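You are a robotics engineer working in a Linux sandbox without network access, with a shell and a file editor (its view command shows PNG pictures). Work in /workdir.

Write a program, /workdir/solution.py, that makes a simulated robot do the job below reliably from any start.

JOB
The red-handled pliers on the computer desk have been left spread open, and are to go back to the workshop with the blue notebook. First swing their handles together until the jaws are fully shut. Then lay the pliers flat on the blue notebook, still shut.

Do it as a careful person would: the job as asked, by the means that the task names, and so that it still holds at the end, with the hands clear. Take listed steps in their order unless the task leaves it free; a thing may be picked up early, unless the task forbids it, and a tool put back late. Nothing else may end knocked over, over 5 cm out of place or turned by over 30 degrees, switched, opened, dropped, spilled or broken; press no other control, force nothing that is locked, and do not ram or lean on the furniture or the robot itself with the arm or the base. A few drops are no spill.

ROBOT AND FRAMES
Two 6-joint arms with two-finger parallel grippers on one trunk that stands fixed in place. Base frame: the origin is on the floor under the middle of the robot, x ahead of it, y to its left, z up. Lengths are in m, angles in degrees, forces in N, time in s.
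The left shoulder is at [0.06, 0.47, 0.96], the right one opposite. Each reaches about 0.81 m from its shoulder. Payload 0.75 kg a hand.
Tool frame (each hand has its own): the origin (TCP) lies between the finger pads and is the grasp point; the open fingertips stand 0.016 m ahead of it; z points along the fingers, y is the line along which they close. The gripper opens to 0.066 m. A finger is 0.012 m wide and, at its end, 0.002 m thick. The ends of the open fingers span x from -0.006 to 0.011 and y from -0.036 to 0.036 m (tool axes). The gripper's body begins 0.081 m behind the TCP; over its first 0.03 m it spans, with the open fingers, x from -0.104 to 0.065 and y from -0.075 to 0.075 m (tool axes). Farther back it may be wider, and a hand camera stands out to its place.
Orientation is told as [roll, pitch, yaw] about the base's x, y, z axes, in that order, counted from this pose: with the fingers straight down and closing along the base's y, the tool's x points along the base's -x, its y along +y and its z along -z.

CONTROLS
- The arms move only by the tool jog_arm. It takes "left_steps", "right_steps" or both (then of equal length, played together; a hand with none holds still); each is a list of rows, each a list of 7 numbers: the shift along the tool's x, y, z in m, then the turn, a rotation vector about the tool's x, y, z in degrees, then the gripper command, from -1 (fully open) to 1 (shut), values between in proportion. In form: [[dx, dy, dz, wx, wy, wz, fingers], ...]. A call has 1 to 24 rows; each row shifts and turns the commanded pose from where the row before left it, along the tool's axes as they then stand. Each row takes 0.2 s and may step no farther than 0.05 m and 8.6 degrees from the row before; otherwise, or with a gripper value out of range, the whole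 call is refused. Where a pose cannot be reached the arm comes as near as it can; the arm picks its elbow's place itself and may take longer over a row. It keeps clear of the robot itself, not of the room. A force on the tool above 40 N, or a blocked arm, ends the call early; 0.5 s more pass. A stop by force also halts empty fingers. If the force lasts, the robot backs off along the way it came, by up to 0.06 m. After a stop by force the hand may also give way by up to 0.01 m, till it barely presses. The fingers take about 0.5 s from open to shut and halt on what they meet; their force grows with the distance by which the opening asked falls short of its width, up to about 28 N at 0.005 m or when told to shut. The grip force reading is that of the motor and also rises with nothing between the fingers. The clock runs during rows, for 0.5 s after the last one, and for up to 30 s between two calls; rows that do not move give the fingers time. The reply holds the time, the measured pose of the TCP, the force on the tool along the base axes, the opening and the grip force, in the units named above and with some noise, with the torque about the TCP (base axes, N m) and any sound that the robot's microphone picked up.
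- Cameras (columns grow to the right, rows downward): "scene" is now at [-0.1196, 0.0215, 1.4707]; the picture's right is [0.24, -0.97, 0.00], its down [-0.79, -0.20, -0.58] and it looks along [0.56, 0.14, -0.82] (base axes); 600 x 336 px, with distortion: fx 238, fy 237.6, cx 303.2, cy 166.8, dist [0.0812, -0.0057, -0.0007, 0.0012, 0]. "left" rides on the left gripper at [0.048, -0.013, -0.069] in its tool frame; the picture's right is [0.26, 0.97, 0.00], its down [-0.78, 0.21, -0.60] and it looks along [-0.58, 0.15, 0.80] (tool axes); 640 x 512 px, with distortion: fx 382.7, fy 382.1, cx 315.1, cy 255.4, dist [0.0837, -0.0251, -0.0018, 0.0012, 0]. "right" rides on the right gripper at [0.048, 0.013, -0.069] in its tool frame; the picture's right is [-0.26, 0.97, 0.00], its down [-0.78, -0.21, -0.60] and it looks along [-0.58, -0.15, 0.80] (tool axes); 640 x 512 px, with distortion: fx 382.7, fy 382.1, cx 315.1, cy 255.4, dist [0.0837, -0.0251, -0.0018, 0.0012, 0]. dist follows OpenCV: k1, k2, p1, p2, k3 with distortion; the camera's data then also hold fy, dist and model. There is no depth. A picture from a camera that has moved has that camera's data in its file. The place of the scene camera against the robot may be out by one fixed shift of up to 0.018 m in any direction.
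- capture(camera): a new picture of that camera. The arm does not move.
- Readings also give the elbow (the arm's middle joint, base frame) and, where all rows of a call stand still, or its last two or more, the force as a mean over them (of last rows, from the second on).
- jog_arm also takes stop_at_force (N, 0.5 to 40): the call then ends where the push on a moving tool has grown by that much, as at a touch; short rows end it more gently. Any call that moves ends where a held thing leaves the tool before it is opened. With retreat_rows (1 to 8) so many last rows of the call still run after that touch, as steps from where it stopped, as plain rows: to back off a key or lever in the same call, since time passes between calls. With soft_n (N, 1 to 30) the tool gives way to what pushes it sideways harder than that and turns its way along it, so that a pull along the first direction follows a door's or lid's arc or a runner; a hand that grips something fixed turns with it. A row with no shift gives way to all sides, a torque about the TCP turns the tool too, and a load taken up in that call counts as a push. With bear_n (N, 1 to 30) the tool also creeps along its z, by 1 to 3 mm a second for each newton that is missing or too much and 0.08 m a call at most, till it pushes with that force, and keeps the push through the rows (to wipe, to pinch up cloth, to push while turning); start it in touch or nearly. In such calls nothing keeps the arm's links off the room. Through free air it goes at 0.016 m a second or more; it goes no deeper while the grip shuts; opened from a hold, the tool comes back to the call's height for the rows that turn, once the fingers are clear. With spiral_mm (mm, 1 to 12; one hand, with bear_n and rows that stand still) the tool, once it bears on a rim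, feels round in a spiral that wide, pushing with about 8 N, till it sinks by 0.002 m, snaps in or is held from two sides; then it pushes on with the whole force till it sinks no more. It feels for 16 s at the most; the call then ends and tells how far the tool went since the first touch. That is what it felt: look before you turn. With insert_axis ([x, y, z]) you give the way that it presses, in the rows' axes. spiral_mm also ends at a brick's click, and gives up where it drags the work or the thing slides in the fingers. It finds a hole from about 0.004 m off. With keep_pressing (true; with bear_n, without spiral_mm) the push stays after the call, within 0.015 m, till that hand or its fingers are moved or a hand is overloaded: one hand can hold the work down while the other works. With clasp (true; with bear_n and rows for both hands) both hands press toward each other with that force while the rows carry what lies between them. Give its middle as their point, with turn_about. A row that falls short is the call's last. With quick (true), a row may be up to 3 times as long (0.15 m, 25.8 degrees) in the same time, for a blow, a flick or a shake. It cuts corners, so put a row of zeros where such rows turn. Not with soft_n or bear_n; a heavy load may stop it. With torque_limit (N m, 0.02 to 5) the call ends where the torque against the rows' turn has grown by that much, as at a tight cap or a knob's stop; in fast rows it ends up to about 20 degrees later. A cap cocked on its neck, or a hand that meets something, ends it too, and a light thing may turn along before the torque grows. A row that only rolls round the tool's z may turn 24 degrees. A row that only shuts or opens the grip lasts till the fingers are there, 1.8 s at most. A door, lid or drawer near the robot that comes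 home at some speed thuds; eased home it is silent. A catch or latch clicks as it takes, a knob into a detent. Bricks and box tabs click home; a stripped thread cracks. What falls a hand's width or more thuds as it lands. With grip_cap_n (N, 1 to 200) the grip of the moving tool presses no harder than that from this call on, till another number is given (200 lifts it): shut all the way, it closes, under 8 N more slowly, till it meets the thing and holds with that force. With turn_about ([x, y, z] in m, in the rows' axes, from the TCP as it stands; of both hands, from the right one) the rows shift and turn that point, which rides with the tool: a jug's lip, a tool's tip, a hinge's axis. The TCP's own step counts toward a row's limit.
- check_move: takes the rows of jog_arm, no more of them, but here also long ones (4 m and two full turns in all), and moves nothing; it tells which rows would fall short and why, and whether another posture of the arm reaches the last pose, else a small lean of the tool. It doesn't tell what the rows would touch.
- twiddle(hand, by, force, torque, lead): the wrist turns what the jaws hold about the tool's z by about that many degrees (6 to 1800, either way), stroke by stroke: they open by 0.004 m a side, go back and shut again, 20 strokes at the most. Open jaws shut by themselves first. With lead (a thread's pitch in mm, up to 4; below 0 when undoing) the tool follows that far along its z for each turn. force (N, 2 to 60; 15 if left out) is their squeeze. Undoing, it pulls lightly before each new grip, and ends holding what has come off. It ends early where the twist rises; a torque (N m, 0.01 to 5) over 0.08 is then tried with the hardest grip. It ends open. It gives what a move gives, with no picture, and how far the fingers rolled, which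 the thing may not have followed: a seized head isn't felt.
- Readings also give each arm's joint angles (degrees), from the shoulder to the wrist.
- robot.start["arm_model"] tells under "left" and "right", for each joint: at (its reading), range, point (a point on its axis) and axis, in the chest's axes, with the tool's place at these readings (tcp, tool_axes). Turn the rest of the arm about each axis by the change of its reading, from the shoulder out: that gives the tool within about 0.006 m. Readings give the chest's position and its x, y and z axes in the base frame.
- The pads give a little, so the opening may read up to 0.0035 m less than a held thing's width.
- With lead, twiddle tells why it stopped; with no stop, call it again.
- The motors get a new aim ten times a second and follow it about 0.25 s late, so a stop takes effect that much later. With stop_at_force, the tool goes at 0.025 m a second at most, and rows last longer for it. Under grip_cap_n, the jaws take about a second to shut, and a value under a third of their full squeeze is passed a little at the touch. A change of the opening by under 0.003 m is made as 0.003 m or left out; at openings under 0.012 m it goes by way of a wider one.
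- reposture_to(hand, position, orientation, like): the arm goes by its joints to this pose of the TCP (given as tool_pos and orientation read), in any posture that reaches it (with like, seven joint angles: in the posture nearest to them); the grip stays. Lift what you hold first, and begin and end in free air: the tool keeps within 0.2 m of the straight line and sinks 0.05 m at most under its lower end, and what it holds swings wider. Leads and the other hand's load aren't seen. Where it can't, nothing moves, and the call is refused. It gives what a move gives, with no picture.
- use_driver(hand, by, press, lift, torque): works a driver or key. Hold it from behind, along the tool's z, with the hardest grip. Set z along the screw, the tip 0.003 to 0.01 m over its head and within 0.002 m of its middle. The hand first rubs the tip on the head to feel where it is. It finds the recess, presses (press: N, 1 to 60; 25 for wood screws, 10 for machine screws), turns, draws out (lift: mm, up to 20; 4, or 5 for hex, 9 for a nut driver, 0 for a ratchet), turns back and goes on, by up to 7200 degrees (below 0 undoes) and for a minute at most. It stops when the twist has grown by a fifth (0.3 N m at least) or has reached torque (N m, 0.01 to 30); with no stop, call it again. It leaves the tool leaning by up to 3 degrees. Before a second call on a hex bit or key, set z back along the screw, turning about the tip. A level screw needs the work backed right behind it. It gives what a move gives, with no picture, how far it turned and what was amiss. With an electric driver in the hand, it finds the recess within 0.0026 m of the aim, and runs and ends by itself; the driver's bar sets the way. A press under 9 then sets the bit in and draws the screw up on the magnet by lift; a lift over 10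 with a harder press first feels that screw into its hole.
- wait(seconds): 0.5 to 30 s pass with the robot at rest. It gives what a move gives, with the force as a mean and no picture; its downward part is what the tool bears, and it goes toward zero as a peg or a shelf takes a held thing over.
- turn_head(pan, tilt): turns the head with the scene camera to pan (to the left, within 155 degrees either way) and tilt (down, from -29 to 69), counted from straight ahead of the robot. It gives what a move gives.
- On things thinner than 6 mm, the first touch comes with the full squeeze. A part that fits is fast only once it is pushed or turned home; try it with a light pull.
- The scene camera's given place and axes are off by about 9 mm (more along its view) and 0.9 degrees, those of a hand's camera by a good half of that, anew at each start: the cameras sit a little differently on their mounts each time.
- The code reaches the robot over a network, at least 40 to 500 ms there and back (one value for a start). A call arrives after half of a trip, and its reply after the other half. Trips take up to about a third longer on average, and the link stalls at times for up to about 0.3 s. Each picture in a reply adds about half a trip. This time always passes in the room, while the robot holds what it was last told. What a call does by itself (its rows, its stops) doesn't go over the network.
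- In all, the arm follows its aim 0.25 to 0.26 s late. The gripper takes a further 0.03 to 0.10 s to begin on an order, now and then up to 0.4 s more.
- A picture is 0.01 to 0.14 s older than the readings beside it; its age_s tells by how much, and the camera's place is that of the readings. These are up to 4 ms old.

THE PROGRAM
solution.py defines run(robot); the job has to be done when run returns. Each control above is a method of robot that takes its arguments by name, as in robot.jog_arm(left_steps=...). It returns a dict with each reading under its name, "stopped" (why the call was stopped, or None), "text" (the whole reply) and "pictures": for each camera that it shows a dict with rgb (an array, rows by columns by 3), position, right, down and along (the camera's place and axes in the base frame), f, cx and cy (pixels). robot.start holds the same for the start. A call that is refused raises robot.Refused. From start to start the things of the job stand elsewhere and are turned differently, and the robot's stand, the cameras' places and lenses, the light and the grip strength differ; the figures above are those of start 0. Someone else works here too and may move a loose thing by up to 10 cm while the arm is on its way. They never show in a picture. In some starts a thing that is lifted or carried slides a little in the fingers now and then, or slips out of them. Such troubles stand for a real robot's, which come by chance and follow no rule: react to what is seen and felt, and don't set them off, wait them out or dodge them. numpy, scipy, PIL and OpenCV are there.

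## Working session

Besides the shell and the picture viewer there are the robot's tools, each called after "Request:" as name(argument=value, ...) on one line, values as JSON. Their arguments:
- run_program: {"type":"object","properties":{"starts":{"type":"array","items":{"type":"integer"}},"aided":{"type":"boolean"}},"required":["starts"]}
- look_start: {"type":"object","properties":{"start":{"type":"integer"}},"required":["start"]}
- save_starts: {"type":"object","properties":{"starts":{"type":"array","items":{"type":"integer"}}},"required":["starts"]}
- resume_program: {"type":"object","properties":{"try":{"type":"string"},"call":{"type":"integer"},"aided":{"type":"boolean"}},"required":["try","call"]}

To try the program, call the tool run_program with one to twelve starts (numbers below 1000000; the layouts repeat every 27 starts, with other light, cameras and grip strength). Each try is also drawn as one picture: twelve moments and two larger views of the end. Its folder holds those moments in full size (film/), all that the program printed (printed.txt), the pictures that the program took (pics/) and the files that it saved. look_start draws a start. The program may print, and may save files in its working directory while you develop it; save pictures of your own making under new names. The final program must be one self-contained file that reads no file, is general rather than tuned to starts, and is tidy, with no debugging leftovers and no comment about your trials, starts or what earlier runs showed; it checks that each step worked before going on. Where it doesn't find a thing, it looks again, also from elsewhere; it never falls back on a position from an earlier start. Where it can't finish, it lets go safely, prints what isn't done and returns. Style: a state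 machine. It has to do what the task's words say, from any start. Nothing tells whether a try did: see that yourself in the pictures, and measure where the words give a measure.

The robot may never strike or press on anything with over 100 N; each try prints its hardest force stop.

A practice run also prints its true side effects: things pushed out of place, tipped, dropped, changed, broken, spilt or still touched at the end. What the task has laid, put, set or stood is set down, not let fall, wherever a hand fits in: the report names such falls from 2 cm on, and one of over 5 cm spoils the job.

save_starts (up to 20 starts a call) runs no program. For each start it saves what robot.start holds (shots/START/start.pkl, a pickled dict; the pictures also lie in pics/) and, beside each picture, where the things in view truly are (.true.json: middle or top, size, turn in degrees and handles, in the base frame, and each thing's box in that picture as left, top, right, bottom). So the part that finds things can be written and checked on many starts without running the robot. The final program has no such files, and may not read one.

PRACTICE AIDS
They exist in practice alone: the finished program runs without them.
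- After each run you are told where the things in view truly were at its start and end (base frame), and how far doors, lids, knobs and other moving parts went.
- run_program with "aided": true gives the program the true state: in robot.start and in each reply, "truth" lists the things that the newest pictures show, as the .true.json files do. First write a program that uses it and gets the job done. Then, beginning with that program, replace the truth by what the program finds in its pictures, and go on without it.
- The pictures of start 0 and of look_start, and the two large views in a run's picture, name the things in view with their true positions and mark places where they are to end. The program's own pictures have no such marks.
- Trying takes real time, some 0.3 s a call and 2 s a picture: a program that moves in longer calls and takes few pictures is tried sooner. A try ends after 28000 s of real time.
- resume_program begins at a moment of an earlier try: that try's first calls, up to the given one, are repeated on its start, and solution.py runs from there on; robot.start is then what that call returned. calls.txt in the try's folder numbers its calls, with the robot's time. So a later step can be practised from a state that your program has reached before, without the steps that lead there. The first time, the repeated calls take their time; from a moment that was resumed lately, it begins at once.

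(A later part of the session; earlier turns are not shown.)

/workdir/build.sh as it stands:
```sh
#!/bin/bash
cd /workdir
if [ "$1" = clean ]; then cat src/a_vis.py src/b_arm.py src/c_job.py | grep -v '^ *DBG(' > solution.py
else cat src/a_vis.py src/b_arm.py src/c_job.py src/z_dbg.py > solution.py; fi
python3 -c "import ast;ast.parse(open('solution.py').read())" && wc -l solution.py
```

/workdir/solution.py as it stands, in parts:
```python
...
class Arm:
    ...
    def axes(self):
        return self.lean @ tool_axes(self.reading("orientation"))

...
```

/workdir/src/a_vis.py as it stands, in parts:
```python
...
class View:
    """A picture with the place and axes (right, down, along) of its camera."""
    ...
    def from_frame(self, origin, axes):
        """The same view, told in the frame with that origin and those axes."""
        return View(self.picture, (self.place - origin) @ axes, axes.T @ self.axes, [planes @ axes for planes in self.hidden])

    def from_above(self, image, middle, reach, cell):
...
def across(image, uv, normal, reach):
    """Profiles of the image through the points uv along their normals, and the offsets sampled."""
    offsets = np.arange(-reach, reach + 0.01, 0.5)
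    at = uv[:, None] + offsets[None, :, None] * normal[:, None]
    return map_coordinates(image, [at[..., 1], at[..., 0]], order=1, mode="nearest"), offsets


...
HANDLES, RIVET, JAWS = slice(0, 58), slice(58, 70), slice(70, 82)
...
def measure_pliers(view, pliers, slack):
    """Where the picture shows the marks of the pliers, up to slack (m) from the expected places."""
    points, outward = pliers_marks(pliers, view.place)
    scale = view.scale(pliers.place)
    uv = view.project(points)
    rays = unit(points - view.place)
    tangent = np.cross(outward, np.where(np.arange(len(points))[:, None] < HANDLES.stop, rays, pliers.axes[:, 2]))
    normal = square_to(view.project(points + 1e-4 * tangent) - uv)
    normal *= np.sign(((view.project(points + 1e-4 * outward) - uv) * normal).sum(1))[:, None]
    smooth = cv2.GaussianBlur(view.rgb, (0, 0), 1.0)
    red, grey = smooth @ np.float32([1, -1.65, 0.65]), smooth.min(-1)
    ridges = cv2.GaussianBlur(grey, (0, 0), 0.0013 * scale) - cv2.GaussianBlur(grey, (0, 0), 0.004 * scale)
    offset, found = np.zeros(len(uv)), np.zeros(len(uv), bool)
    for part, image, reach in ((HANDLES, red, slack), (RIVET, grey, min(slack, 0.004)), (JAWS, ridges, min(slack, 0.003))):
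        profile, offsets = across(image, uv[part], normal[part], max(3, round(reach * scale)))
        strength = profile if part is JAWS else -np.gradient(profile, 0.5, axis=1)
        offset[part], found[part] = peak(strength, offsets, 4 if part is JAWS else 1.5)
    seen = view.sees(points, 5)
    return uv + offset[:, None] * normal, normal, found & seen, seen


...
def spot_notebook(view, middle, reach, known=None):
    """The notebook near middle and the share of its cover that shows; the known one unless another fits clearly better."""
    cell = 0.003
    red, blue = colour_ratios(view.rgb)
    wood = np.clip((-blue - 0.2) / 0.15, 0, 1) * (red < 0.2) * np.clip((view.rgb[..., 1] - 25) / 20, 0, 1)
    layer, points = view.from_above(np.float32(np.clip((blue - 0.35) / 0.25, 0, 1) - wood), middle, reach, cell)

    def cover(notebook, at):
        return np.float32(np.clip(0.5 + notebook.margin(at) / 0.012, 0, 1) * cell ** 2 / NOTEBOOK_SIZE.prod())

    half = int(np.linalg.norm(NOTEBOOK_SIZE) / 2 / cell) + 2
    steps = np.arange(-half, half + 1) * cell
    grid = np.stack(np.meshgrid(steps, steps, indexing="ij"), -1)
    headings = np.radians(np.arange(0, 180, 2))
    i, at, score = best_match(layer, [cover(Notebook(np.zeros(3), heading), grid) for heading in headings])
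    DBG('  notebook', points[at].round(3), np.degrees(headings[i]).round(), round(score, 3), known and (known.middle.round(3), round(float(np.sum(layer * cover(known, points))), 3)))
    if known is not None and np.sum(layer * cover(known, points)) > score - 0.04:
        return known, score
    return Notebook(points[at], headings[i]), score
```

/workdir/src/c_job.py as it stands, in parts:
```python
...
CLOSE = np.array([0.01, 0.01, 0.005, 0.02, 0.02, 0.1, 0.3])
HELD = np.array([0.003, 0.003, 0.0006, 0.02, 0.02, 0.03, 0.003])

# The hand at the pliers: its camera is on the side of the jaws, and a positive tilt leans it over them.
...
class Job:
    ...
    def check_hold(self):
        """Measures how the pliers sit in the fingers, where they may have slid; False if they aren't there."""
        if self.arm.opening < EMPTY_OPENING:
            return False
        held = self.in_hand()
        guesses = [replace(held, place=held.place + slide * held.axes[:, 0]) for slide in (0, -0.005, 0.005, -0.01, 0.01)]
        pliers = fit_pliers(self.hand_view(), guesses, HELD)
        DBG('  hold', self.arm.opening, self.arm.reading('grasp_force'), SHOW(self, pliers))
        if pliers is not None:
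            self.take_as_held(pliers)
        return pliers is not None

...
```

```bash
cd /workdir && python3 - <<'E'
p='src/a_vis.py';s=open(p).read()
a='''        return View(self.picture, (self.place - origin) @ axes, axes.T @ self.axes, [planes @ axes for planes in self.hidden])
'''
assert a in s
s=s.replace(a,'''        hidden = [planes @ axes for planes in self.hidden]
        return View(self.picture, (self.place - origin) @ axes, axes.T @ self.axes, hidden)
''')
a='''    for part, image, reach in ((HANDLES, red, slack), (RIVET, grey, min(slack, 0.004)), (JAWS, ridges, min(slack, 0.003))):
        profile, offsets = across(image, uv[part], normal[part], max(3, round(reach * scale)))
'''
assert a in s
s=s.replace(a,'''    for part, image, reach in ((HANDLES, red, slack), (RIVET, grey, 0.004), (JAWS, ridges, 0.003)):
        profile, offsets = across(image, uv[part], normal[part], max(3, round(min(reach, slack) * scale)))
''')
a='''"""The notebook near middle and the share of its cover that shows; the known one unless another fits clearly better."""'''
assert a in s
s=s.replace(a,'''"""The notebook near middle (the known one, unless another fits clearly better) and the share of it that shows."""''')
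open(p,'w').write(s)
p='src/c_job.py';s=open(p).read()
a='''        guesses = [replace(held, place=held.place + slide * held.axes[:, 0]) for slide in (0, -0.005, 0.005, -0.01, 0.01)]
'''
assert a in s
s=s.replace(a,'''        guesses = [replace(held, place=held.place + slide * held.axes[:, 0]) for slide in SLIDES]
''')
a='''HELD = np.array([0.003, 0.003, 0.0006, 0.02, 0.02, 0.03, 0.003])
'''
s=s.replace(a,a+'''SLIDES = (0, -0.005, 0.005, -0.01, 0.01)    # how far held pliers may have slid along themselves
''')
open(p,'w').write(s)
E
./build.sh clean; awk 'length>120{print FNR": "length}' solution.py; sed -n '535,600p' solution.py; cp solution.py work/final_v1.py
```

```text
936 solution.py
                self.move(place, axes, pace)

    def set_opening(self, opening, rows=1):
        """Moves the fingers to that opening, evenly over so many rows."""
        grips = np.linspace(1 - 2 * self.opening / FULL_OPENING, 1 - 2 * opening / FULL_OPENING, rows + 1)[1:]
        self.grip = float(np.clip(grips[-1], -1, 1))
        self.play_rows([[0.0] * 6 + [float(g)] for g in np.clip([*grips, self.grip, self.grip], -1, 1)])


class State(Enum):
    PREPARE = auto()
    SEARCH = auto()
    SURVEY = auto()
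    SHUT = auto()
    GRASP = auto()
    LIFT = auto()
    CARRY = auto()
    LAY_DOWN = auto()
    BACK_OFF = auto()
    GIVE_UP = auto()
    DONE = auto()


MOST_VISITS = {State.SEARCH: 8, State.SURVEY: 40, State.SHUT: 10, State.GRASP: 15, State.CARRY: 30, State.BACK_OFF: 20}

# Where to look from.
DESK_MIDDLE, DESK_REACH = np.array([0.5, -0.1, 0.762]), 0.36
LEFT_PARK, RIGHT_PARK = np.array([0.30, 0.25, 1.07]), np.array([0.36, -0.40, 1.02])
HEAD_LOOKOUTS = [(-10, 50), (-30, 50), (15, 50)]
HAND_LOOKOUTS = np.array([[0.42, -0.25, 1.02], [0.28, -0.20, 1.02], [0.36, -0.05, 1.02]])
SURVEY_POSES = [(0.05, 0.125, 0.0), (0.01, 0.125, 0.2), (0.08, 0.15, 0.1)]     # as pose_over takes them

# The doubt of a guess at the pliers: place, turn and spread.
ROUGH = np.array([0.03, 0.03, 0.012, 0.06, 0.06, 0.3, 0.2])
CLOSE = np.array([0.01, 0.01, 0.005, 0.02, 0.02, 0.1, 0.3])
HELD = np.array([0.003, 0.003, 0.0006, 0.02, 0.02, 0.03, 0.003])
SLIDES = (0, -0.005, 0.005, -0.01, 0.01)    # how far held pliers may have slid along themselves

# The hand at the pliers: its camera is on the side of the jaws, and a positive tilt leans it over them.
FACING_HANDLES = level(np.pi) @ FINGERS_DOWN
SHUT_TILT, CARRY_TILT = np.radians([-10, 15])
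TILTS = np.radians(np.arange(-15, 31, 2.5))
MOST_ROLL, MOST_LEAN = np.radians([168, 7])
TIP_DEPTH = 0.0045          # of the fingertips, under the middle plane of the pliers
FINGER_EDGE = 0.007         # from the middle of a fingertip to the edge that meets the handle
SQUEEZE_WIDTH = 0.058       # of the handles, where the fingers meet them
GRASP_OPENING, EMPTY_OPENING = 0.038, 0.008

CARRY_HEIGHT, LEAST_LIFT = 0.032, 0.02
CARRY_PITCH = np.radians(2)
SHUT_WITHIN = np.radians(1.5)
HANDLE_ROOM = 0.005         # more room for the handles than for the jaws: they swing with any error of heading
OVERHANG_STEP, MOST_OVERHANG = 0.002, 0.010     # borne for each time that the pliers were laid, and at most


class Job:
    """Shuts the pliers and lays them on the notebook; each state is a method that returns the next."""

    def __init__(self, robot):
        self.robot = robot
        self.arm, self.idle_arm = Arm(robot, "right"), Arm(robot, "left")
        self.mount = None               # the hand camera's place and axes in the tool frame
        self.pliers = None              # as last measured
        self.held = None                # the pliers in the tool frame, while they are in the fingers
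        self.notebook = None            # as the scene camera sees it
        self.scene_shift = np.zeros(3)  # from where the scene camera sees a thing to where the hand finds it
```

Request:
run_program(starts=[1080,1081,1082,1083,1084,1085,1086,1087,1088,1089,1090,1091])

```text
start 1080: the program ran to its end; ended at 87 s after 45 calls; force stops 0; side effects: none; picture: runs/019_start1080/film.png
truly, at the start (base frame, m): pliers' moving handle middle [0.46, -0.116, 0.762], turned to 24.9 degrees (shut 0.0, open 25.0); pliers middle [0.385, -0.114, 0.764], turned 90.0 degrees; notebook middle [0.629, -0.165, 0.756], turned -98.0 degrees; computer mouse middle [0.3, -0.21, 0.77], turned 0.0 degrees; keyboard enter key middle [0.374, 0.211, 0.774], slid to -0.0 (shut 0.0, open 0.003); loose data lead middle [0.458, 0.184, 0.778]; loose cable tie middle [0.438, -0.025, 0.754]; loose cable tie middle [0.428, -0.078, 0.754]; computer keyboard middle [0.363, 0.263, 0.765], turned -92.0 degrees; video plug middle [0.503, 0.187, 0.758], turned -30.0 degrees; mouse mat middle [0.359, -0.13, 0.751], turned 0.0 degrees; keyboard F3 key middle [0.445, 0.402, 0.777], slid to -0.0 (shut 0.0, open 0.003); monitor power button middle [0.701, -0.02, 0.809], slid to -0.0 (shut 0.0, open 0.003); keyboard F2 key middle [0.445, 0.422, 0.777], slid to -0.0 (shut 0.0, open 0.003); computer monitor middle [0.709, 0.215, 0.932], turned -90.0 degrees; keyboard F1 key middle [0.446, 0.443, 0.777], slid to -0.0 (shut 0.0, open 0.003)
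truly, at the end (base frame, m): pliers' moving handle middle [0.662, -0.139, 0.772], turned to -0.0 degrees (shut 0.0, open 25.0); pliers middle [0.634, -0.189, 0.772], turned 171.0 degrees; notebook middle [0.629, -0.165, 0.756], turned -98.0 degrees; loose cable tie middle [0.428, -0.078, 0.754]; monitor power button middle [0.701, -0.02, 0.809], slid to -0.0 (shut 0.0, open 0.003); loose cable tie middle [0.438, -0.025, 0.754]; mouse mat middle [0.359, -0.13, 0.751], turned 0.0 degrees; computer monitor plug middle [0.825, -0.15, 0.87], turned -90.0 degrees; computer monitor cord middle [0.782, -0.053, 0.778]; computer mouse middle [0.3, -0.21, 0.77], turned 0.0 degrees; computer power button middle [0.404, 0.547, 1.085], slid to -0.0 (shut 0.0, open 0.003); keyboard enter key middle [0.374, 0.211, 0.774], slid to -0.0 (shut 0.0, open 0.003); computer keyboard middle [0.363, 0.263, 0.765], turned -92.0 degrees; loose data lead middle [0.458, 0.184, 0.778]; keyboard F3 key middle [0.445, 0.402, 0.777], slid to -0.0 (shut 0.0, open 0.003); keyboard F2 key middle [0.445, 0.422, 0.777], slid to -0.0 (shut 0.0, open 0.003)
truly, parts that move: pliers' moving handle turns from 0 (shut) to 25 (open) degrees: 24.9 at the start, -0 to 24.9 on the way, -0 at the end; keyboard enter key slides from 0 (shut) to 3 (open) mm: -0 at the start, -0 to -0 on the way, -0 at the end; keyboard F3 key slides from 0 (shut) to 3 (open) mm: -0 at the start, -0 to -0 on the way, -0 at the end; monitor power button slides from 0 (shut) to 3 (open) mm: -0 at the start, -0 to -0 on the way, -0 at the end; keyboard F2 key slides from 0 (shut) to 3 (open) mm: -0 at the start, -0 to -0 on the way, -0 at the end; keyboard F1 key slides from 0 (shut) to 3 (open) mm: -0 at the start, -0 to -0 on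 the way, -0 at the end; computer power button slides from 0 (shut) to 3 (open) mm: -0 at the start, -0 to -0 on the way, -0 at the end; keyboard escape key slides from 0 (shut) to 3 (open) mm: -0 at the start, -0 to -0 on the way, -0 at the end
SHUT: stopped in row 17 (right hand): the held thing left the tool; the commanded pose is now the measured one

start 1081: the program ran to its end; ended at 75 s after 47 calls; force stops 0; side effects: none; picture: runs/019_start1081/film.png
truly, at the start (base frame, m): pliers' moving handle middle [0.408, -0.116, 0.762], turned to 23.9 degrees (shut 0.0, open 25.0); pliers middle [0.334, -0.113, 0.764], turned 90.0 degrees; notebook middle [0.568, -0.188, 0.756], turned 93.0 degrees; loose cable tie middle [0.388, -0.025, 0.754]; loose cable tie middle [0.377, -0.077, 0.754]; loose data lead middle [0.408, 0.184, 0.778]; mouse mat middle [0.309, -0.13, 0.751], turned 0.0 degrees; computer mouse middle [0.25, -0.21, 0.77], turned 0.0 degrees; keyboard enter key middle [0.324, 0.211, 0.774], slid to -0.0 (shut 0.0, open 0.003); video plug middle [0.453, 0.187, 0.758], turned -30.0 degrees; computer keyboard middle [0.313, 0.263, 0.765], turned -92.0 degrees; monitor power button middle [0.651, -0.02, 0.809], slid to -0.0 (shut 0.0, open 0.003); computer monitor middle [0.659, 0.215, 0.932], turned -90.0 degrees; computer monitor cord middle [0.732, -0.053, 0.778]; keyboard F3 key middle [0.395, 0.402, 0.777], slid to -0.0 (shut 0.0, open 0.003); computer monitor plug middle [0.775, -0.15, 0.87], turned -90.0 degrees
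truly, at the end (base frame, m): pliers' moving handle middle [0.588, -0.16, 0.772], turned to 0.0 degrees (shut 0.0, open 25.0); pliers middle [0.571, -0.216, 0.772], turned -177.0 degrees; notebook middle [0.568, -0.188, 0.756], turned 93.0 degrees; loose cable tie middle [0.377, -0.077, 0.754]; mouse mat middle [0.309, -0.13, 0.751], turned 0.0 degrees; loose cable tie middle [0.388, -0.025, 0.754]; monitor power button middle [0.651, -0.02, 0.809], slid to -0.0 (shut 0.0, open 0.003); computer mouse middle [0.25, -0.21, 0.77], turned 0.0 degrees; computer monitor plug middle [0.775, -0.15, 0.87], turned -90.0 degrees; keyboard enter key middle [0.324, 0.211, 0.774], slid to -0.0 (shut 0.0, open 0.003); computer keyboard middle [0.313, 0.263, 0.765], turned -92.0 degrees; computer monitor cord middle [0.732, -0.053, 0.778]; loose data lead middle [0.408, 0.184, 0.778]; keyboard F3 key middle [0.395, 0.402, 0.777], slid to -0.0 (shut 0.0, open 0.003); keyboard F2 key middle [0.395, 0.422, 0.777], slid to -0.0 (shut 0.0, open 0.003); video plug middle [0.453, 0.187, 0.758], turned -30.0 degrees
truly, parts that move: pliers' moving handle turns from 0 (shut) to 25 (open) degrees: 23.9 at the start, -0 to 23.9 on the way, 0 at the end; keyboard enter key slides from 0 (shut) to 3 (open) mm: -0 at the start, -0 to -0 on the way, -0 at the end; monitor power button slides from 0 (shut) to 3 (open) mm: -0 at the start, -0 to -0 on the way, -0 at the end; keyboard F3 key slides from 0 (shut) to 3 (open) mm: -0 at the start, -0 to -0 on the way, -0 at the end; keyboard F2 key slides from 0 (shut) to 3 (open) mm: -0 at the start, -0 to -0 on the way, -0 at the end; keyboard F1 key slides from 0 (shut) to 3 (open) mm: -0 at the start, -0 to -0 on the way, -0 at the end; keyboard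 escape key slides from 0 (shut) to 3 (open) mm: -0 at the start, -0 to -0 on the way, -0 at the end
SHUT: stopped in row 16 (right hand): the held thing left the tool; the commanded pose is now the measured one

start 1082: the program ran to its end; ended at 73 s after 45 calls; force stops 0; side effects: none; picture: runs/019_start1082/film.png
truly, at the start (base frame, m): pliers' moving handle middle [0.41, -0.116, 0.762], turned to 24.9 degrees (shut 0.0, open 25.0); pliers middle [0.335, -0.114, 0.764], turned 90.0 degrees; notebook middle [0.582, -0.203, 0.756], turned -92.0 degrees; loose cable tie middle [0.388, -0.025, 0.754]; loose cable tie middle [0.378, -0.078, 0.754]; loose data lead middle [0.408, 0.184, 0.778]; computer mouse middle [0.25, -0.21, 0.77], turned 0.0 degrees; loose cable tie middle [0.248, -0.071, 0.754]; keyboard enter key middle [0.324, 0.211, 0.774], slid to -0.0 (shut 0.0, open 0.003); mouse mat middle [0.309, -0.13, 0.751], turned 0.0 degrees; video plug middle [0.453, 0.187, 0.758], turned -30.0 degrees; computer keyboard middle [0.313, 0.263, 0.765], turned -92.0 degrees; monitor power button middle [0.651, -0.02, 0.809], slid to -0.0 (shut 0.0, open 0.003); computer monitor middle [0.659, 0.215, 0.932], turned -90.0 degrees; keyboard F3 key middle [0.395, 0.402, 0.777], slid to -0.0 (shut 0.0, open 0.003)
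truly, at the end (base frame, m): pliers' moving handle middle [0.603, -0.176, 0.772], turned to -0.0 degrees (shut 0.0, open 25.0); pliers middle [0.58, -0.229, 0.772], turned 176.0 degrees; notebook middle [0.582, -0.203, 0.756], turned -92.0 degrees; loose cable tie middle [0.378, -0.078, 0.754]; monitor power button middle [0.651, -0.02, 0.809], slid to -0.0 (shut 0.0, open 0.003); mouse mat middle [0.309, -0.13, 0.751], turned 0.0 degrees; loose cable tie middle [0.388, -0.025, 0.754]; computer monitor plug middle [0.775, -0.15, 0.87], turned -90.0 degrees; computer mouse middle [0.25, -0.21, 0.77], turned 0.0 degrees; computer monitor cord middle [0.732, -0.053, 0.778]; keyboard enter key middle [0.324, 0.211, 0.774], slid to -0.0 (shut 0.0, open 0.003); computer keyboard middle [0.313, 0.263, 0.765], turned -92.0 degrees; loose cable tie middle [0.249, -0.071, 0.754]; loose data lead middle [0.408, 0.184, 0.778]; keyboard F3 key middle [0.395, 0.402, 0.777], slid to -0.0 (shut 0.0, open 0.003); keyboard F2 key middle [0.395, 0.422, 0.777], slid to -0.0 (shut 0.0, open 0.003)
truly, parts that move: pliers' moving handle turns from 0 (shut) to 25 (open) degrees: 24.9 at the start, 0 to 24.9 on the way, -0 at the end; keyboard enter key slides from 0 (shut) to 3 (open) mm: -0 at the start, -0 to -0 on the way, -0 at the end; monitor power button slides from 0 (shut) to 3 (open) mm: -0 at the start, -0 to -0 on the way, -0 at the end; keyboard F3 key slides from 0 (shut) to 3 (open) mm: -0 at the start, -0 to -0 on the way, -0 at the end; keyboard F2 key slides from 0 (shut) to 3 (open) mm: -0 at the start, -0 to -0 on the way, -0 at the end; keyboard F1 key slides from 0 (shut) to 3 (open) mm: -0 at the start, -0 to -0 on the way, -0 at the end; keyboard escape key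 slides from 0 (shut) to 3 (open) mm: -0 at the start, -0 to -0 on the way, -0 at the end
SHUT: stopped in row 16 (right hand): the held thing left the tool; the commanded pose is now the measured one

start 1083: the program ran to its end; ended at 72 s after 46 calls; force stops 0; side effects: none; picture: runs/019_start1083/film.png
truly, at the start (base frame, m): pliers' moving handle middle [0.408, -0.117, 0.762], turned to 24.0 degrees (shut 0.0, open 25.0); pliers middle [0.334, -0.113, 0.764], turned 90.0 degrees; notebook middle [0.568, -0.168, 0.756], turned -84.0 degrees; loose data lead middle [0.408, 0.184, 0.778]; loose cable tie middle [0.388, -0.025, 0.754]; keyboard enter key middle [0.324, 0.211, 0.774], slid to -0.0 (shut 0.0, open 0.003); loose cable tie middle [0.377, -0.077, 0.754]; video plug middle [0.453, 0.187, 0.758], turned -30.0 degrees; computer keyboard middle [0.313, 0.263, 0.765], turned -92.0 degrees; mouse mat middle [0.309, -0.13, 0.751], turned 0.0 degrees; computer mouse middle [0.25, -0.21, 0.77], turned 0.0 degrees; monitor power button middle [0.651, -0.02, 0.809], slid to -0.0 (shut 0.0, open 0.003); computer monitor middle [0.659, 0.215, 0.932], turned -90.0 degrees; keyboard F3 key middle [0.395, 0.402, 0.777], slid to -0.0 (shut 0.0, open 0.003)
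truly, at the end (base frame, m): pliers' moving handle middle [0.577, -0.134, 0.772], turned to -0.0 degrees (shut 0.0, open 25.0); pliers middle [0.567, -0.191, 0.772], turned -170.0 degrees; notebook middle [0.568, -0.168, 0.756], turned -84.0 degrees; loose cable tie middle [0.377, -0.077, 0.754]; mouse mat middle [0.309, -0.13, 0.751], turned 0.0 degrees; loose cable tie middle [0.388, -0.025, 0.754]; monitor power button middle [0.651, -0.02, 0.809], slid to -0.0 (shut 0.0, open 0.003); computer mouse middle [0.25, -0.21, 0.77], turned 0.0 degrees; computer monitor plug middle [0.775, -0.15, 0.87], turned -90.0 degrees; keyboard enter key middle [0.324, 0.211, 0.774], slid to -0.0 (shut 0.0, open 0.003); computer monitor cord middle [0.732, -0.053, 0.778]; computer keyboard middle [0.313, 0.263, 0.765], turned -92.0 degrees; loose data lead middle [0.408, 0.184, 0.778]; keyboard F3 key middle [0.395, 0.402, 0.777], slid to -0.0 (shut 0.0, open 0.003); video plug middle [0.453, 0.187, 0.758], turned -30.0 degrees; computer tower middle [0.501, 0.597, 0.949], turned -90.0 degrees
truly, parts that move: pliers' moving handle turns from 0 (shut) to 25 (open) degrees: 24 at the start, -0 to 24 on the way, -0 at the end; keyboard enter key slides from 0 (shut) to 3 (open) mm: -0 at the start, -0 to -0 on the way, -0 at the end; monitor power button slides from 0 (shut) to 3 (open) mm: -0 at the start, -0 to -0 on the way, -0 at the end; keyboard F3 key slides from 0 (shut) to 3 (open) mm: -0 at the start, -0 to -0 on the way, -0 at the end

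start 1084: the program ran to its end; ended at 99 s after 62 calls; force stops 0; side effects: none; picture: runs/019_start1084/film.png
truly, at the start (base frame, m): pliers' moving handle middle [0.41, -0.116, 0.762], turned to 24.9 degrees (shut 0.0, open 25.0); pliers middle [0.335, -0.114, 0.764], turned 90.0 degrees; notebook middle [0.583, -0.186, 0.756], turned 87.0 degrees; loose cable tie middle [0.388, -0.025, 0.754]; loose cable tie middle [0.378, -0.078, 0.754]; loose cable tie middle [0.248, -0.071, 0.754]; mouse mat middle [0.309, -0.13, 0.751], turned 0.0 degrees; loose data lead middle [0.408, 0.184, 0.778]; computer mouse middle [0.25, -0.21, 0.77], turned 0.0 degrees; keyboard enter key middle [0.324, 0.211, 0.774], slid to -0.0 (shut 0.0, open 0.003); video plug middle [0.453, 0.187, 0.758], turned -30.0 degrees; computer keyboard middle [0.313, 0.263, 0.765], turned -92.0 degrees; monitor power button middle [0.651, -0.02, 0.809], slid to -0.0 (shut 0.0, open 0.003); computer monitor middle [0.659, 0.215, 0.932], turned -90.0 degrees; computer monitor cord middle [0.732, -0.053, 0.778]; computer monitor plug middle [0.775, -0.15, 0.87], turned -90.0 degrees
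truly, at the end (base frame, m): pliers' moving handle middle [0.586, -0.154, 0.772], turned to -0.0 degrees (shut 0.0, open 25.0); pliers middle [0.568, -0.209, 0.772], turned -179.0 degrees; notebook middle [0.583, -0.186, 0.756], turned 87.0 degrees; loose cable tie middle [0.378, -0.078, 0.754]; loose cable tie middle [0.388, -0.025, 0.754]; mouse mat middle [0.309, -0.13, 0.751], turned 0.0 degrees; monitor power button middle [0.651, -0.02, 0.809], slid to -0.0 (shut 0.0, open 0.003); computer mouse middle [0.25, -0.21, 0.77], turned 0.0 degrees; computer monitor plug middle [0.775, -0.15, 0.87], turned -90.0 degrees; loose cable tie middle [0.249, -0.071, 0.754]; keyboard enter key middle [0.324, 0.211, 0.774], slid to -0.0 (shut 0.0, open 0.003); computer monitor cord middle [0.732, -0.053, 0.778]; computer keyboard middle [0.313, 0.263, 0.765], turned -92.0 degrees; loose data lead middle [0.408, 0.184, 0.778]; keyboard F3 key middle [0.395, 0.402, 0.777], slid to -0.0 (shut 0.0, open 0.003); keyboard F2 key middle [0.395, 0.422, 0.777], slid to -0.0 (shut 0.0, open 0.003)
truly, parts that move: pliers' moving handle turns from 0 (shut) to 25 (open) degrees: 24.9 at the start, -0 to 24.9 on the way, -0 at the end; keyboard enter key slides from 0 (shut) to 3 (open) mm: -0 at the start, -0 to -0 on the way, -0 at the end; monitor power button slides from 0 (shut) to 3 (open) mm: -0 at the start, -0 to -0 on the way, -0 at the end; keyboard F3 key slides from 0 (shut) to 3 (open) mm: -0 at the start, -0 to -0 on the way, -0 at the end; keyboard F2 key slides from 0 (shut) to 3 (open) mm: -0 at the start, -0 to -0 on the way, -0 at the end; keyboard F1 key slides from 0 (shut) to 3 (open) mm: -0 at the start, -0 to -0 on the way, -0 at the end
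SHUT: stopped in row 16 (right hand): the held thing left the tool; the commanded pose is now the measured one

start 1085: the program ran to its end; ended at 86 s after 53 calls; force stops 0; side effects: none; picture: runs/019_start1085/film.png
truly, at the start (base frame, m): pliers' moving handle middle [0.46, -0.116, 0.762], turned to 24.9 degrees (shut 0.0, open 25.0); pliers middle [0.385, -0.114, 0.764], turned 90.0 degrees; notebook middle [0.603, -0.125, 0.756], turned 0.0 degrees; loose cable tie middle [0.438, -0.025, 0.754]; loose cable tie middle [0.298, -0.071, 0.754]; keyboard enter key middle [0.374, 0.211, 0.774], slid to -0.0 (shut 0.0, open 0.003); loose data lead middle [0.458, 0.184, 0.778]; loose cable tie middle [0.428, -0.078, 0.754]; mouse mat middle [0.359, -0.13, 0.751], turned 0.0 degrees; video plug middle [0.503, 0.187, 0.758], turned -30.0 degrees; computer keyboard middle [0.363, 0.263, 0.765], turned -92.0 degrees; computer mouse middle [0.3, -0.21, 0.77], turned 0.0 degrees; monitor power button middle [0.701, -0.02, 0.809], slid to -0.0 (shut 0.0, open 0.003); computer monitor middle [0.709, 0.215, 0.932], turned -90.0 degrees; keyboard F3 key middle [0.445, 0.402, 0.777], slid to -0.0 (shut 0.0, open 0.003)
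truly, at the end (base frame, m): pliers' moving handle middle [0.575, -0.11, 0.772], turned to 0.0 degrees (shut 0.0, open 25.0); pliers middle [0.628, -0.132, 0.772], turned -93.0 degrees; notebook middle [0.603, -0.125, 0.756], turned 0.0 degrees; computer monitor plug middle [0.825, -0.15, 0.87], turned -90.0 degrees; monitor power button middle [0.701, -0.02, 0.809], slid to -0.0 (shut 0.0, open 0.003); loose cable tie middle [0.428, -0.078, 0.754]; computer monitor cord middle [0.782, -0.053, 0.778]; mouse mat middle [0.359, -0.13, 0.751], turned 0.0 degrees; loose cable tie middle [0.438, -0.025, 0.754]; computer power button middle [0.404, 0.547, 1.085], slid to -0.0 (shut 0.0, open 0.003); keyboard enter key middle [0.374, 0.211, 0.774], slid to -0.0 (shut 0.0, open 0.003); computer keyboard middle [0.363, 0.263, 0.765], turned -92.0 degrees; computer mouse middle [0.3, -0.21, 0.77], turned 0.0 degrees; loose data lead middle [0.458, 0.184, 0.778]; keyboard F3 key middle [0.445, 0.402, 0.777], slid to -0.0 (shut 0.0, open 0.003); loose cable tie middle [0.299, -0.071, 0.754]
truly, parts that move: pliers' moving handle turns from 0 (shut) to 25 (open) degrees: 24.9 at the start, 0 to 24.9 on the way, 0 at the end; keyboard enter key slides from 0 (shut) to 3 (open) mm: -0 at the start, -0 to -0 on the way, -0 at the end; monitor power button slides from 0 (shut) to 3 (open) mm: -0 at the start, -0 to -0 on the way, -0 at the end; keyboard F3 key slides from 0 (shut) to 3 (open) mm: -0 at the start, -0 to -0 on the way, -0 at the end; computer power button slides from 0 (shut) to 3 (open) mm: -0 at the start, -0 to -0 on the way, -0 at the end; keyboard F2 key slides from 0 (shut) to 3 (open) mm: -0 at the start, -0 to -0 on the way, -0 at the end; keyboard F1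 key slides from 0 (shut) to 3 (open) mm: -0 at the start, -0 to -0 on the way, -0 at the end; keyboard escape key slides from 0 (shut) to 3 (open) mm: -0 at the start, -0 to -0 on the way, -0 at the end
SHUT: stopped in row 16 (right hand): the held thing left the tool; the commanded pose is now the measured one

start 1086: the program ran to its end; ended at 83 s after 47 calls; force stops 0; side effects: none; picture: runs/019_start1086/film.png
truly, at the start (base frame, m): pliers' moving handle middle [0.41, -0.166, 0.762], turned to 24.9 degrees (shut 0.0, open 25.0); pliers middle [0.335, -0.164, 0.764], turned 90.0 degrees; notebook middle [0.553, -0.175, 0.756], turned 0.0 degrees; loose cable tie middle [0.248, -0.121, 0.754]; loose cable tie middle [0.388, -0.075, 0.754]; loose cable tie middle [0.378, -0.128, 0.754]; mouse mat middle [0.309, -0.18, 0.751], turned 0.0 degrees; keyboard enter key middle [0.324, 0.161, 0.774], slid to -0.0 (shut 0.0, open 0.003); loose data lead middle [0.408, 0.134, 0.778]; computer mouse middle [0.25, -0.26, 0.77], turned 0.0 degrees; computer keyboard middle [0.313, 0.213, 0.765], turned -92.0 degrees; video plug middle [0.453, 0.137, 0.758], turned -30.0 degrees; monitor power button middle [0.651, -0.07, 0.809], slid to -0.0 (shut 0.0, open 0.003); keyboard F3 key middle [0.395, 0.352, 0.777], slid to -0.0 (shut 0.0, open 0.003); keyboard F2 key middle [0.395, 0.372, 0.777], slid to -0.0 (shut 0.0, open 0.003); computer monitor middle [0.659, 0.165, 0.932], turned -90.0 degrees
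truly, at the end (base frame, m): pliers' moving handle middle [0.52, -0.152, 0.772], turned to 0.0 degrees (shut 0.0, open 25.0); pliers middle [0.573, -0.175, 0.772], turned -94.0 degrees; notebook middle [0.553, -0.175, 0.756], turned 0.0 degrees; monitor power button middle [0.651, -0.07, 0.809], slid to -0.0 (shut 0.0, open 0.003); computer monitor plug middle [0.775, -0.2, 0.87], turned -90.0 degrees; loose cable tie middle [0.377, -0.128, 0.754]; computer power button middle [0.354, 0.497, 1.085], slid to -0.0 (shut 0.0, open 0.003); computer monitor cord middle [0.732, -0.103, 0.778]; loose cable tie middle [0.388, -0.075, 0.754]; mouse mat middle [0.309, -0.18, 0.751], turned 0.0 degrees; keyboard enter key middle [0.324, 0.161, 0.774], slid to -0.0 (shut 0.0, open 0.003); computer keyboard middle [0.313, 0.213, 0.765], turned -92.0 degrees; computer mouse middle [0.25, -0.26, 0.77], turned 0.0 degrees; keyboard F3 key middle [0.395, 0.352, 0.777], slid to -0.0 (shut 0.0, open 0.003); loose data lead middle [0.408, 0.134, 0.778]; keyboard F2 key middle [0.395, 0.372, 0.777], slid to -0.0 (shut 0.0, open 0.003)
truly, parts that move: pliers' moving handle turns from 0 (shut) to 25 (open) degrees: 24.9 at the start, -0 to 24.9 on the way, 0 at the end; keyboard enter key slides from 0 (shut) to 3 (open) mm: -0 at the start, -0 to -0 on the way, -0 at the end; monitor power button slides from 0 (shut) to 3 (open) mm: -0 at the start, -0 to -0 on the way, -0 at the end; keyboard F3 key slides from 0 (shut) to 3 (open) mm: -0 at the start, -0 to -0 on the way, -0 at the end; keyboard F2 key slides from 0 (shut) to 3 (open) mm: -0 at the start, -0 to -0 on the way, -0 at the end; computer power button slides from 0 (shut) to 3 (open) mm: -0 at the start, -0 to -0 on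 the way, -0 at the end; keyboard F1 key slides from 0 (shut) to 3 (open) mm: -0 at the start, -0 to -0 on the way, -0 at the end
SHUT: stopped in row 14 (right hand): the held thing left the tool; the commanded pose is now the measured one

start 1087: the program ran to its end; ended at 92 s after 49 calls; force stops 0; side effects: none; picture: runs/019_start1087/film.png
truly, at the start (base frame, m): pliers' moving handle middle [0.41, -0.116, 0.762], turned to 24.9 degrees (shut 0.0, open 25.0); pliers middle [0.335, -0.114, 0.764], turned 90.0 degrees; notebook middle [0.553, -0.125, 0.756], turned 0.0 degrees; computer mouse middle [0.25, -0.21, 0.77], turned 0.0 degrees; mouse mat middle [0.309, -0.13, 0.751], turned 0.0 degrees; loose cable tie middle [0.378, -0.078, 0.754]; loose cable tie middle [0.388, -0.025, 0.754]; keyboard enter key middle [0.324, 0.211, 0.774], slid to -0.0 (shut 0.0, open 0.003); loose data lead middle [0.408, 0.184, 0.778]; computer keyboard middle [0.313, 0.263, 0.765], turned -92.0 degrees; video plug middle [0.453, 0.187, 0.758], turned -30.0 degrees; monitor power button middle [0.651, -0.02, 0.809], slid to -0.0 (shut 0.0, open 0.003)
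truly, at the end (base frame, m): pliers' moving handle middle [0.517, -0.105, 0.772], turned to -0.0 degrees (shut 0.0, open 25.0); pliers middle [0.572, -0.123, 0.772], turned -89.0 degrees; notebook middle [0.553, -0.125, 0.756], turned 0.0 degrees; computer monitor plug middle [0.775, -0.15, 0.87], turned -90.0 degrees; monitor power button middle [0.651, -0.02, 0.809], slid to -0.0 (shut 0.0, open 0.003); loose cable tie middle [0.378, -0.078, 0.754]; computer monitor cord middle [0.732, -0.053, 0.778]; loose cable tie middle [0.388, -0.025, 0.754]; mouse mat middle [0.309, -0.13, 0.751], turned 0.0 degrees; keyboard enter key middle [0.324, 0.211, 0.774], slid to -0.0 (shut 0.0, open 0.003); computer keyboard middle [0.313, 0.263, 0.765], turned -92.0 degrees; loose data lead middle [0.408, 0.184, 0.778]; computer mouse middle [0.25, -0.21, 0.77], turned 0.0 degrees; keyboard F3 key middle [0.395, 0.402, 0.777], slid to -0.0 (shut 0.0, open 0.003); keyboard F2 key middle [0.395, 0.422, 0.777], slid to -0.0 (shut 0.0, open 0.003); video plug middle [0.453, 0.187, 0.758], turned -30.0 degrees
truly, parts that move: pliers' moving handle turns from 0 (shut) to 25 (open) degrees: 24.9 at the start, -0 to 24.9 on the way, -0 at the end; keyboard enter key slides from 0 (shut) to 3 (open) mm: -0 at the start, -0 to -0 on the way, -0 at the end; monitor power button slides from 0 (shut) to 3 (open) mm: -0 at the start, -0 to -0 on the way, -0 at the end; keyboard F3 key slides from 0 (shut) to 3 (open) mm: -0 at the start, -0 to -0 on the way, -0 at the end; keyboard F2 key slides from 0 (shut) to 3 (open) mm: -0 at the start, -0 to -0 on the way, -0 at the end; keyboard F1 key slides from 0 (shut) to 3 (open) mm: -0 at the start, -0 to -0 on the way, -0 at the end; keyboard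 escape key slides from 0 (shut) to 3 (open) mm: -0 at the start, -0 to -0 on the way, -0 at the end
SHUT: stopped in row 16 (right hand): the held thing left the tool; the commanded pose is now the measured one

start 1088: the program ran to its end; ended at 97 s after 51 calls; force stops 0; side effects: none; picture: runs/019_start1088/film.png
truly, at the start (base frame, m): pliers' moving handle middle [0.46, -0.116, 0.762], turned to 24.9 degrees (shut 0.0, open 25.0); pliers middle [0.385, -0.114, 0.764], turned 90.0 degrees; notebook middle [0.603, -0.125, 0.756], turned 0.0 degrees; loose cable tie middle [0.438, -0.025, 0.754]; computer mouse middle [0.3, -0.21, 0.77], turned 0.0 degrees; loose cable tie middle [0.428, -0.078, 0.754]; keyboard enter key middle [0.374, 0.211, 0.774], slid to -0.0 (shut 0.0, open 0.003); loose data lead middle [0.458, 0.184, 0.778]; mouse mat middle [0.359, -0.13, 0.751], turned 0.0 degrees; video plug middle [0.503, 0.187, 0.758], turned -30.0 degrees; computer keyboard middle [0.363, 0.263, 0.765], turned -92.0 degrees; monitor power button middle [0.701, -0.02, 0.809], slid to -0.0 (shut 0.0, open 0.003); keyboard F3 key middle [0.445, 0.402, 0.777], slid to -0.0 (shut 0.0, open 0.003); computer monitor middle [0.709, 0.215, 0.932], turned -90.0 degrees; desk upper drawer middle [0.402, -0.055, 0.542], slid to 0.0 (shut 0.0, open 0.362); keyboard F2 key middle [0.445, 0.422, 0.777], slid to -0.0 (shut 0.0, open 0.003)
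truly, at the end (base frame, m): pliers' moving handle middle [0.563, -0.107, 0.772], turned to -0.0 degrees (shut 0.0, open 25.0); pliers middle [0.613, -0.134, 0.772], turned -99.0 degrees; notebook middle [0.603, -0.125, 0.756], turned 0.0 degrees; loose cable tie middle [0.428, -0.078, 0.754]; monitor power button middle [0.701, -0.02, 0.809], slid to -0.0 (shut 0.0, open 0.003); computer monitor plug middle [0.825, -0.15, 0.87], turned -90.0 degrees; mouse mat middle [0.359, -0.13, 0.751], turned 0.0 degrees; loose cable tie middle [0.438, -0.025, 0.754]; computer monitor cord middle [0.782, -0.053, 0.778]; computer mouse middle [0.3, -0.21, 0.77], turned 0.0 degrees; keyboard enter key middle [0.374, 0.211, 0.774], slid to -0.0 (shut 0.0, open 0.003); computer keyboard middle [0.363, 0.263, 0.765], turned -92.0 degrees; loose data lead middle [0.458, 0.184, 0.778]; keyboard F3 key middle [0.445, 0.402, 0.777], slid to -0.0 (shut 0.0, open 0.003); keyboard F2 key middle [0.445, 0.422, 0.777], slid to -0.0 (shut 0.0, open 0.003); keyboard F1 key middle [0.446, 0.443, 0.777], slid to -0.0 (shut 0.0, open 0.003)
truly, parts that move: pliers' moving handle turns from 0 (shut) to 25 (open) degrees: 24.9 at the start, -0 to 24.9 on the way, -0 at the end; keyboard enter key slides from 0 (shut) to 3 (open) mm: -0 at the start, -0 to -0 on the way, -0 at the end; monitor power button slides from 0 (shut) to 3 (open) mm: -0 at the start, -0 to -0 on the way, -0 at the end; keyboard F3 key slides from 0 (shut) to 3 (open) mm: -0 at the start, -0 to -0 on the way, -0 at the end; desk upper drawer slides from 0 (shut) to 362 (open) mm: 0 at the start, 0 to 0 on the way, 0 at the end; keyboard F2 key slides from 0 (shut) to 3 (open) mm: -0 at the start, -0 to -0 on the way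, -0 at the end; keyboard F1 key slides from 0 (shut) to 3 (open) mm: -0 at the start, -0 to -0 on the way, -0 at the end; keyboard escape key slides from 0 (shut) to 3 (open) mm: -0 at the start, -0 to -0 on the way, -0 at the end

start 1089: the program ran to its end; ended at 91 s after 49 calls; force stops 0; side effects: none; picture: runs/019_start1089/film.png
truly, at the start (base frame, m): pliers' moving handle middle [0.41, -0.166, 0.762], turned to 24.9 degrees (shut 0.0, open 25.0); pliers middle [0.335, -0.164, 0.764], turned 90.0 degrees; notebook middle [0.553, -0.175, 0.756], turned 0.0 degrees; loose cable tie middle [0.388, -0.075, 0.754]; keyboard enter key middle [0.324, 0.161, 0.774], slid to -0.0 (shut 0.0, open 0.003); loose data lead middle [0.408, 0.134, 0.778]; computer mouse middle [0.25, -0.26, 0.77], turned 0.0 degrees; mouse mat middle [0.309, -0.18, 0.751], turned 0.0 degrees; computer keyboard middle [0.313, 0.213, 0.765], turned -92.0 degrees; video plug middle [0.453, 0.137, 0.758], turned -30.0 degrees; monitor power button middle [0.651, -0.07, 0.809], slid to -0.0 (shut 0.0, open 0.003); keyboard F3 key middle [0.395, 0.352, 0.777], slid to -0.0 (shut 0.0, open 0.003); keyboard F2 key middle [0.395, 0.372, 0.777], slid to -0.0 (shut 0.0, open 0.003); computer monitor plug middle [0.775, -0.2, 0.87], turned -90.0 degrees; computer monitor middle [0.659, 0.165, 0.932], turned -90.0 degrees; keyboard F1 key middle [0.396, 0.393, 0.777], slid to -0.0 (shut 0.0, open 0.003)
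truly, at the end (base frame, m): pliers' moving handle middle [0.533, -0.158, 0.772], turned to -0.0 degrees (shut 0.0, open 25.0); pliers middle [0.588, -0.176, 0.772], turned -88.0 degrees; notebook middle [0.553, -0.175, 0.756], turned 0.0 degrees; monitor power button middle [0.651, -0.07, 0.809], slid to -0.0 (shut 0.0, open 0.003); computer monitor cord middle [0.732, -0.103, 0.778]; loose cable tie middle [0.388, -0.075, 0.754]; mouse mat middle [0.309, -0.18, 0.751], turned 0.0 degrees; keyboard enter key middle [0.324, 0.161, 0.774], slid to -0.0 (shut 0.0, open 0.003); computer keyboard middle [0.313, 0.213, 0.765], turned -92.0 degrees; keyboard F3 key middle [0.395, 0.352, 0.777], slid to -0.0 (shut 0.0, open 0.003); keyboard F2 key middle [0.395, 0.372, 0.777], slid to -0.0 (shut 0.0, open 0.003); loose data lead middle [0.408, 0.134, 0.778]; computer mouse middle [0.25, -0.26, 0.77], turned 0.0 degrees; keyboard F1 key middle [0.396, 0.393, 0.777], slid to -0.0 (shut 0.0, open 0.003); keyboard escape key middle [0.397, 0.434, 0.777], slid to -0.0 (shut 0.0, open 0.003); video plug middle [0.453, 0.137, 0.758], turned -30.0 degrees
truly, parts that move: pliers' moving handle turns from 0 (shut) to 25 (open) degrees: 24.9 at the start, -0 to 24.9 on the way, -0 at the end; keyboard enter key slides from 0 (shut) to 3 (open) mm: -0 at the start, -0 to -0 on the way, -0 at the end; monitor power button slides from 0 (shut) to 3 (open) mm: -0 at the start, -0 to -0 on the way, -0 at the end; keyboard F3 key slides from 0 (shut) to 3 (open) mm: -0 at the start, -0 to -0 on the way, -0 at the end; keyboard F2 key slides from 0 (shut) to 3 (open) mm: -0 at the start, -0 to -0 on the way, -0 at the end; keyboard F1 key slides from 0 (shut) to 3 (open) mm: -0 at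 the start, -0 to -0 on the way, -0 at the end; keyboard escape key slides from 0 (shut) to 3 (open) mm: -0 at the start, -0 to -0 on the way, -0 at the end
SHUT: stopped in row 16 (right hand): the held thing left the tool; the commanded pose is now the measured one

start 1090: the program ran to its end; ended at 99 s after 51 calls; force stops 0; side effects: none; picture: runs/019_start1090/film.png
truly, at the start (base frame, m): pliers' moving handle middle [0.41, -0.116, 0.762], turned to 24.9 degrees (shut 0.0, open 25.0); pliers middle [0.335, -0.114, 0.764], turned 90.0 degrees; notebook middle [0.553, -0.125, 0.756], turned 0.0 degrees; loose cable tie middle [0.388, -0.025, 0.754]; loose cable tie middle [0.378, -0.078, 0.754]; loose data lead middle [0.408, 0.184, 0.778]; keyboard enter key middle [0.324, 0.211, 0.774], slid to -0.0 (shut 0.0, open 0.003); mouse mat middle [0.309, -0.13, 0.751], turned 0.0 degrees; video plug middle [0.453, 0.187, 0.758], turned -30.0 degrees; computer mouse middle [0.25, -0.21, 0.77], turned 0.0 degrees; computer keyboard middle [0.313, 0.263, 0.765], turned -92.0 degrees; monitor power button middle [0.651, -0.02, 0.809], slid to -0.0 (shut 0.0, open 0.003); computer monitor middle [0.659, 0.215, 0.932], turned -90.0 degrees; keyboard F3 key middle [0.395, 0.402, 0.777], slid to -0.0 (shut 0.0, open 0.003); computer monitor cord middle [0.732, -0.053, 0.778]; keyboard F2 key middle [0.395, 0.422, 0.777], slid to -0.0 (shut 0.0, open 0.003)
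truly, at the end (base frame, m): pliers' moving handle middle [0.527, -0.106, 0.772], turned to -0.0 degrees (shut 0.0, open 25.0); pliers middle [0.582, -0.121, 0.772], turned -85.0 degrees; notebook middle [0.553, -0.125, 0.756], turned 0.0 degrees; computer monitor plug middle [0.775, -0.15, 0.87], turned -90.0 degrees; monitor power button middle [0.651, -0.02, 0.809], slid to -0.0 (shut 0.0, open 0.003); computer monitor cord middle [0.732, -0.053, 0.778]; loose cable tie middle [0.378, -0.078, 0.754]; computer power button middle [0.354, 0.547, 1.085], slid to -0.0 (shut 0.0, open 0.003); loose cable tie middle [0.388, -0.025, 0.754]; mouse mat middle [0.309, -0.13, 0.751], turned 0.0 degrees; keyboard enter key middle [0.324, 0.211, 0.774], slid to -0.0 (shut 0.0, open 0.003); computer keyboard middle [0.313, 0.263, 0.765], turned -92.0 degrees; loose data lead middle [0.408, 0.184, 0.778]; computer mouse middle [0.25, -0.21, 0.77], turned 0.0 degrees; keyboard F3 key middle [0.395, 0.402, 0.777], slid to -0.0 (shut 0.0, open 0.003); keyboard F2 key middle [0.395, 0.422, 0.777], slid to -0.0 (shut 0.0, open 0.003)
truly, parts that move: pliers' moving handle turns from 0 (shut) to 25 (open) degrees: 24.9 at the start, 0 to 24.9 on the way, -0 at the end; keyboard enter key slides from 0 (shut) to 3 (open) mm: -0 at the start, -0 to -0 on the way, -0 at the end; monitor power button slides from 0 (shut) to 3 (open) mm: -0 at the start, -0 to -0 on the way, -0 at the end; keyboard F3 key slides from 0 (shut) to 3 (open) mm: -0 at the start, -0 to -0 on the way, -0 at the end; keyboard F2 key slides from 0 (shut) to 3 (open) mm: -0 at the start, -0 to -0 on the way, -0 at the end; computer power button slides from 0 (shut) to 3 (open) mm: -0 at the start, -0 to -0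 on the way, -0 at the end; keyboard F1 key slides from 0 (shut) to 3 (open) mm: -0 at the start, -0 to -0 on the way, -0 at the end; keyboard escape key slides from 0 (shut) to 3 (open) mm: -0 at the start, -0 to -0 on the way, -0 at the end

start 1091: the program ran to its end; ended at 80 s after 51 calls; force stops 0; side effects: none; picture: runs/019_start1091/film.png
truly, at the start (base frame, m): pliers' moving handle middle [0.46, -0.116, 0.762], turned to 24.9 degrees (shut 0.0, open 25.0); pliers middle [0.385, -0.114, 0.764], turned 90.0 degrees; notebook middle [0.603, -0.125, 0.756], turned 0.0 degrees; computer mouse middle [0.3, -0.21, 0.77], turned 0.0 degrees; mouse mat middle [0.359, -0.13, 0.751], turned 0.0 degrees; loose cable tie middle [0.298, -0.071, 0.754]; loose cable tie middle [0.428, -0.078, 0.754]; loose cable tie middle [0.438, -0.025, 0.754]; keyboard enter key middle [0.374, 0.211, 0.774], slid to -0.0 (shut 0.0, open 0.003); loose data lead middle [0.458, 0.184, 0.778]; computer keyboard middle [0.363, 0.263, 0.765], turned -92.0 degrees; video plug middle [0.503, 0.187, 0.758], turned -30.0 degrees; monitor power button middle [0.701, -0.02, 0.809], slid to -0.0 (shut 0.0, open 0.003)
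truly, at the end (base frame, m): pliers' moving handle middle [0.572, -0.11, 0.772], turned to 0.0 degrees (shut 0.0, open 25.0); pliers middle [0.622, -0.137, 0.772], turned -99.0 degrees; notebook middle [0.603, -0.125, 0.756], turned 0.0 degrees; computer monitor plug middle [0.825, -0.15, 0.87], turned -90.0 degrees; monitor power button middle [0.701, -0.02, 0.809], slid to -0.0 (shut 0.0, open 0.003); loose cable tie middle [0.428, -0.078, 0.754]; mouse mat middle [0.359, -0.13, 0.751], turned 0.0 degrees; loose cable tie middle [0.438, -0.025, 0.754]; computer monitor cord middle [0.782, -0.053, 0.778]; keyboard enter key middle [0.374, 0.211, 0.774], slid to -0.0 (shut 0.0, open 0.003); computer mouse middle [0.3, -0.21, 0.77], turned 0.0 degrees; computer keyboard middle [0.363, 0.263, 0.765], turned -92.0 degrees; loose data lead middle [0.458, 0.184, 0.778]; loose cable tie middle [0.299, -0.071, 0.754]; keyboard F3 key middle [0.445, 0.402, 0.777], slid to -0.0 (shut 0.0, open 0.003); keyboard F2 key middle [0.445, 0.422, 0.777], slid to -0.0 (shut 0.0, open 0.003)
truly, parts that move: pliers' moving handle turns from 0 (shut) to 25 (open) degrees: 24.9 at the start, -0 to 24.9 on the way, 0 at the end; keyboard enter key slides from 0 (shut) to 3 (open) mm: -0 at the start, -0 to -0 on the way, -0 at the end; monitor power button slides from 0 (shut) to 3 (open) mm: -0 at the start, -0 to -0 on the way, -0 at the end; keyboard F3 key slides from 0 (shut) to 3 (open) mm: -0 at the start, -0 to -0 on the way, -0 at the end; keyboard F2 key slides from 0 (shut) to 3 (open) mm: -0 at the start, -0 to -0 on the way, -0 at the end; keyboard F1 key slides from 0 (shut) to 3 (open) mm: -0 at the start, -0 to -0 on the way, -0 at the end; keyboard escape key slides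 from 0 (shut) to 3 (open) mm: -0 at the start, -0 to -0 on the way, -0 at the end; desk upper drawer slides from 0 (shut) to 362 (open) mm: 0 at the start, 0 to 0 on the way, 0 at the end
```

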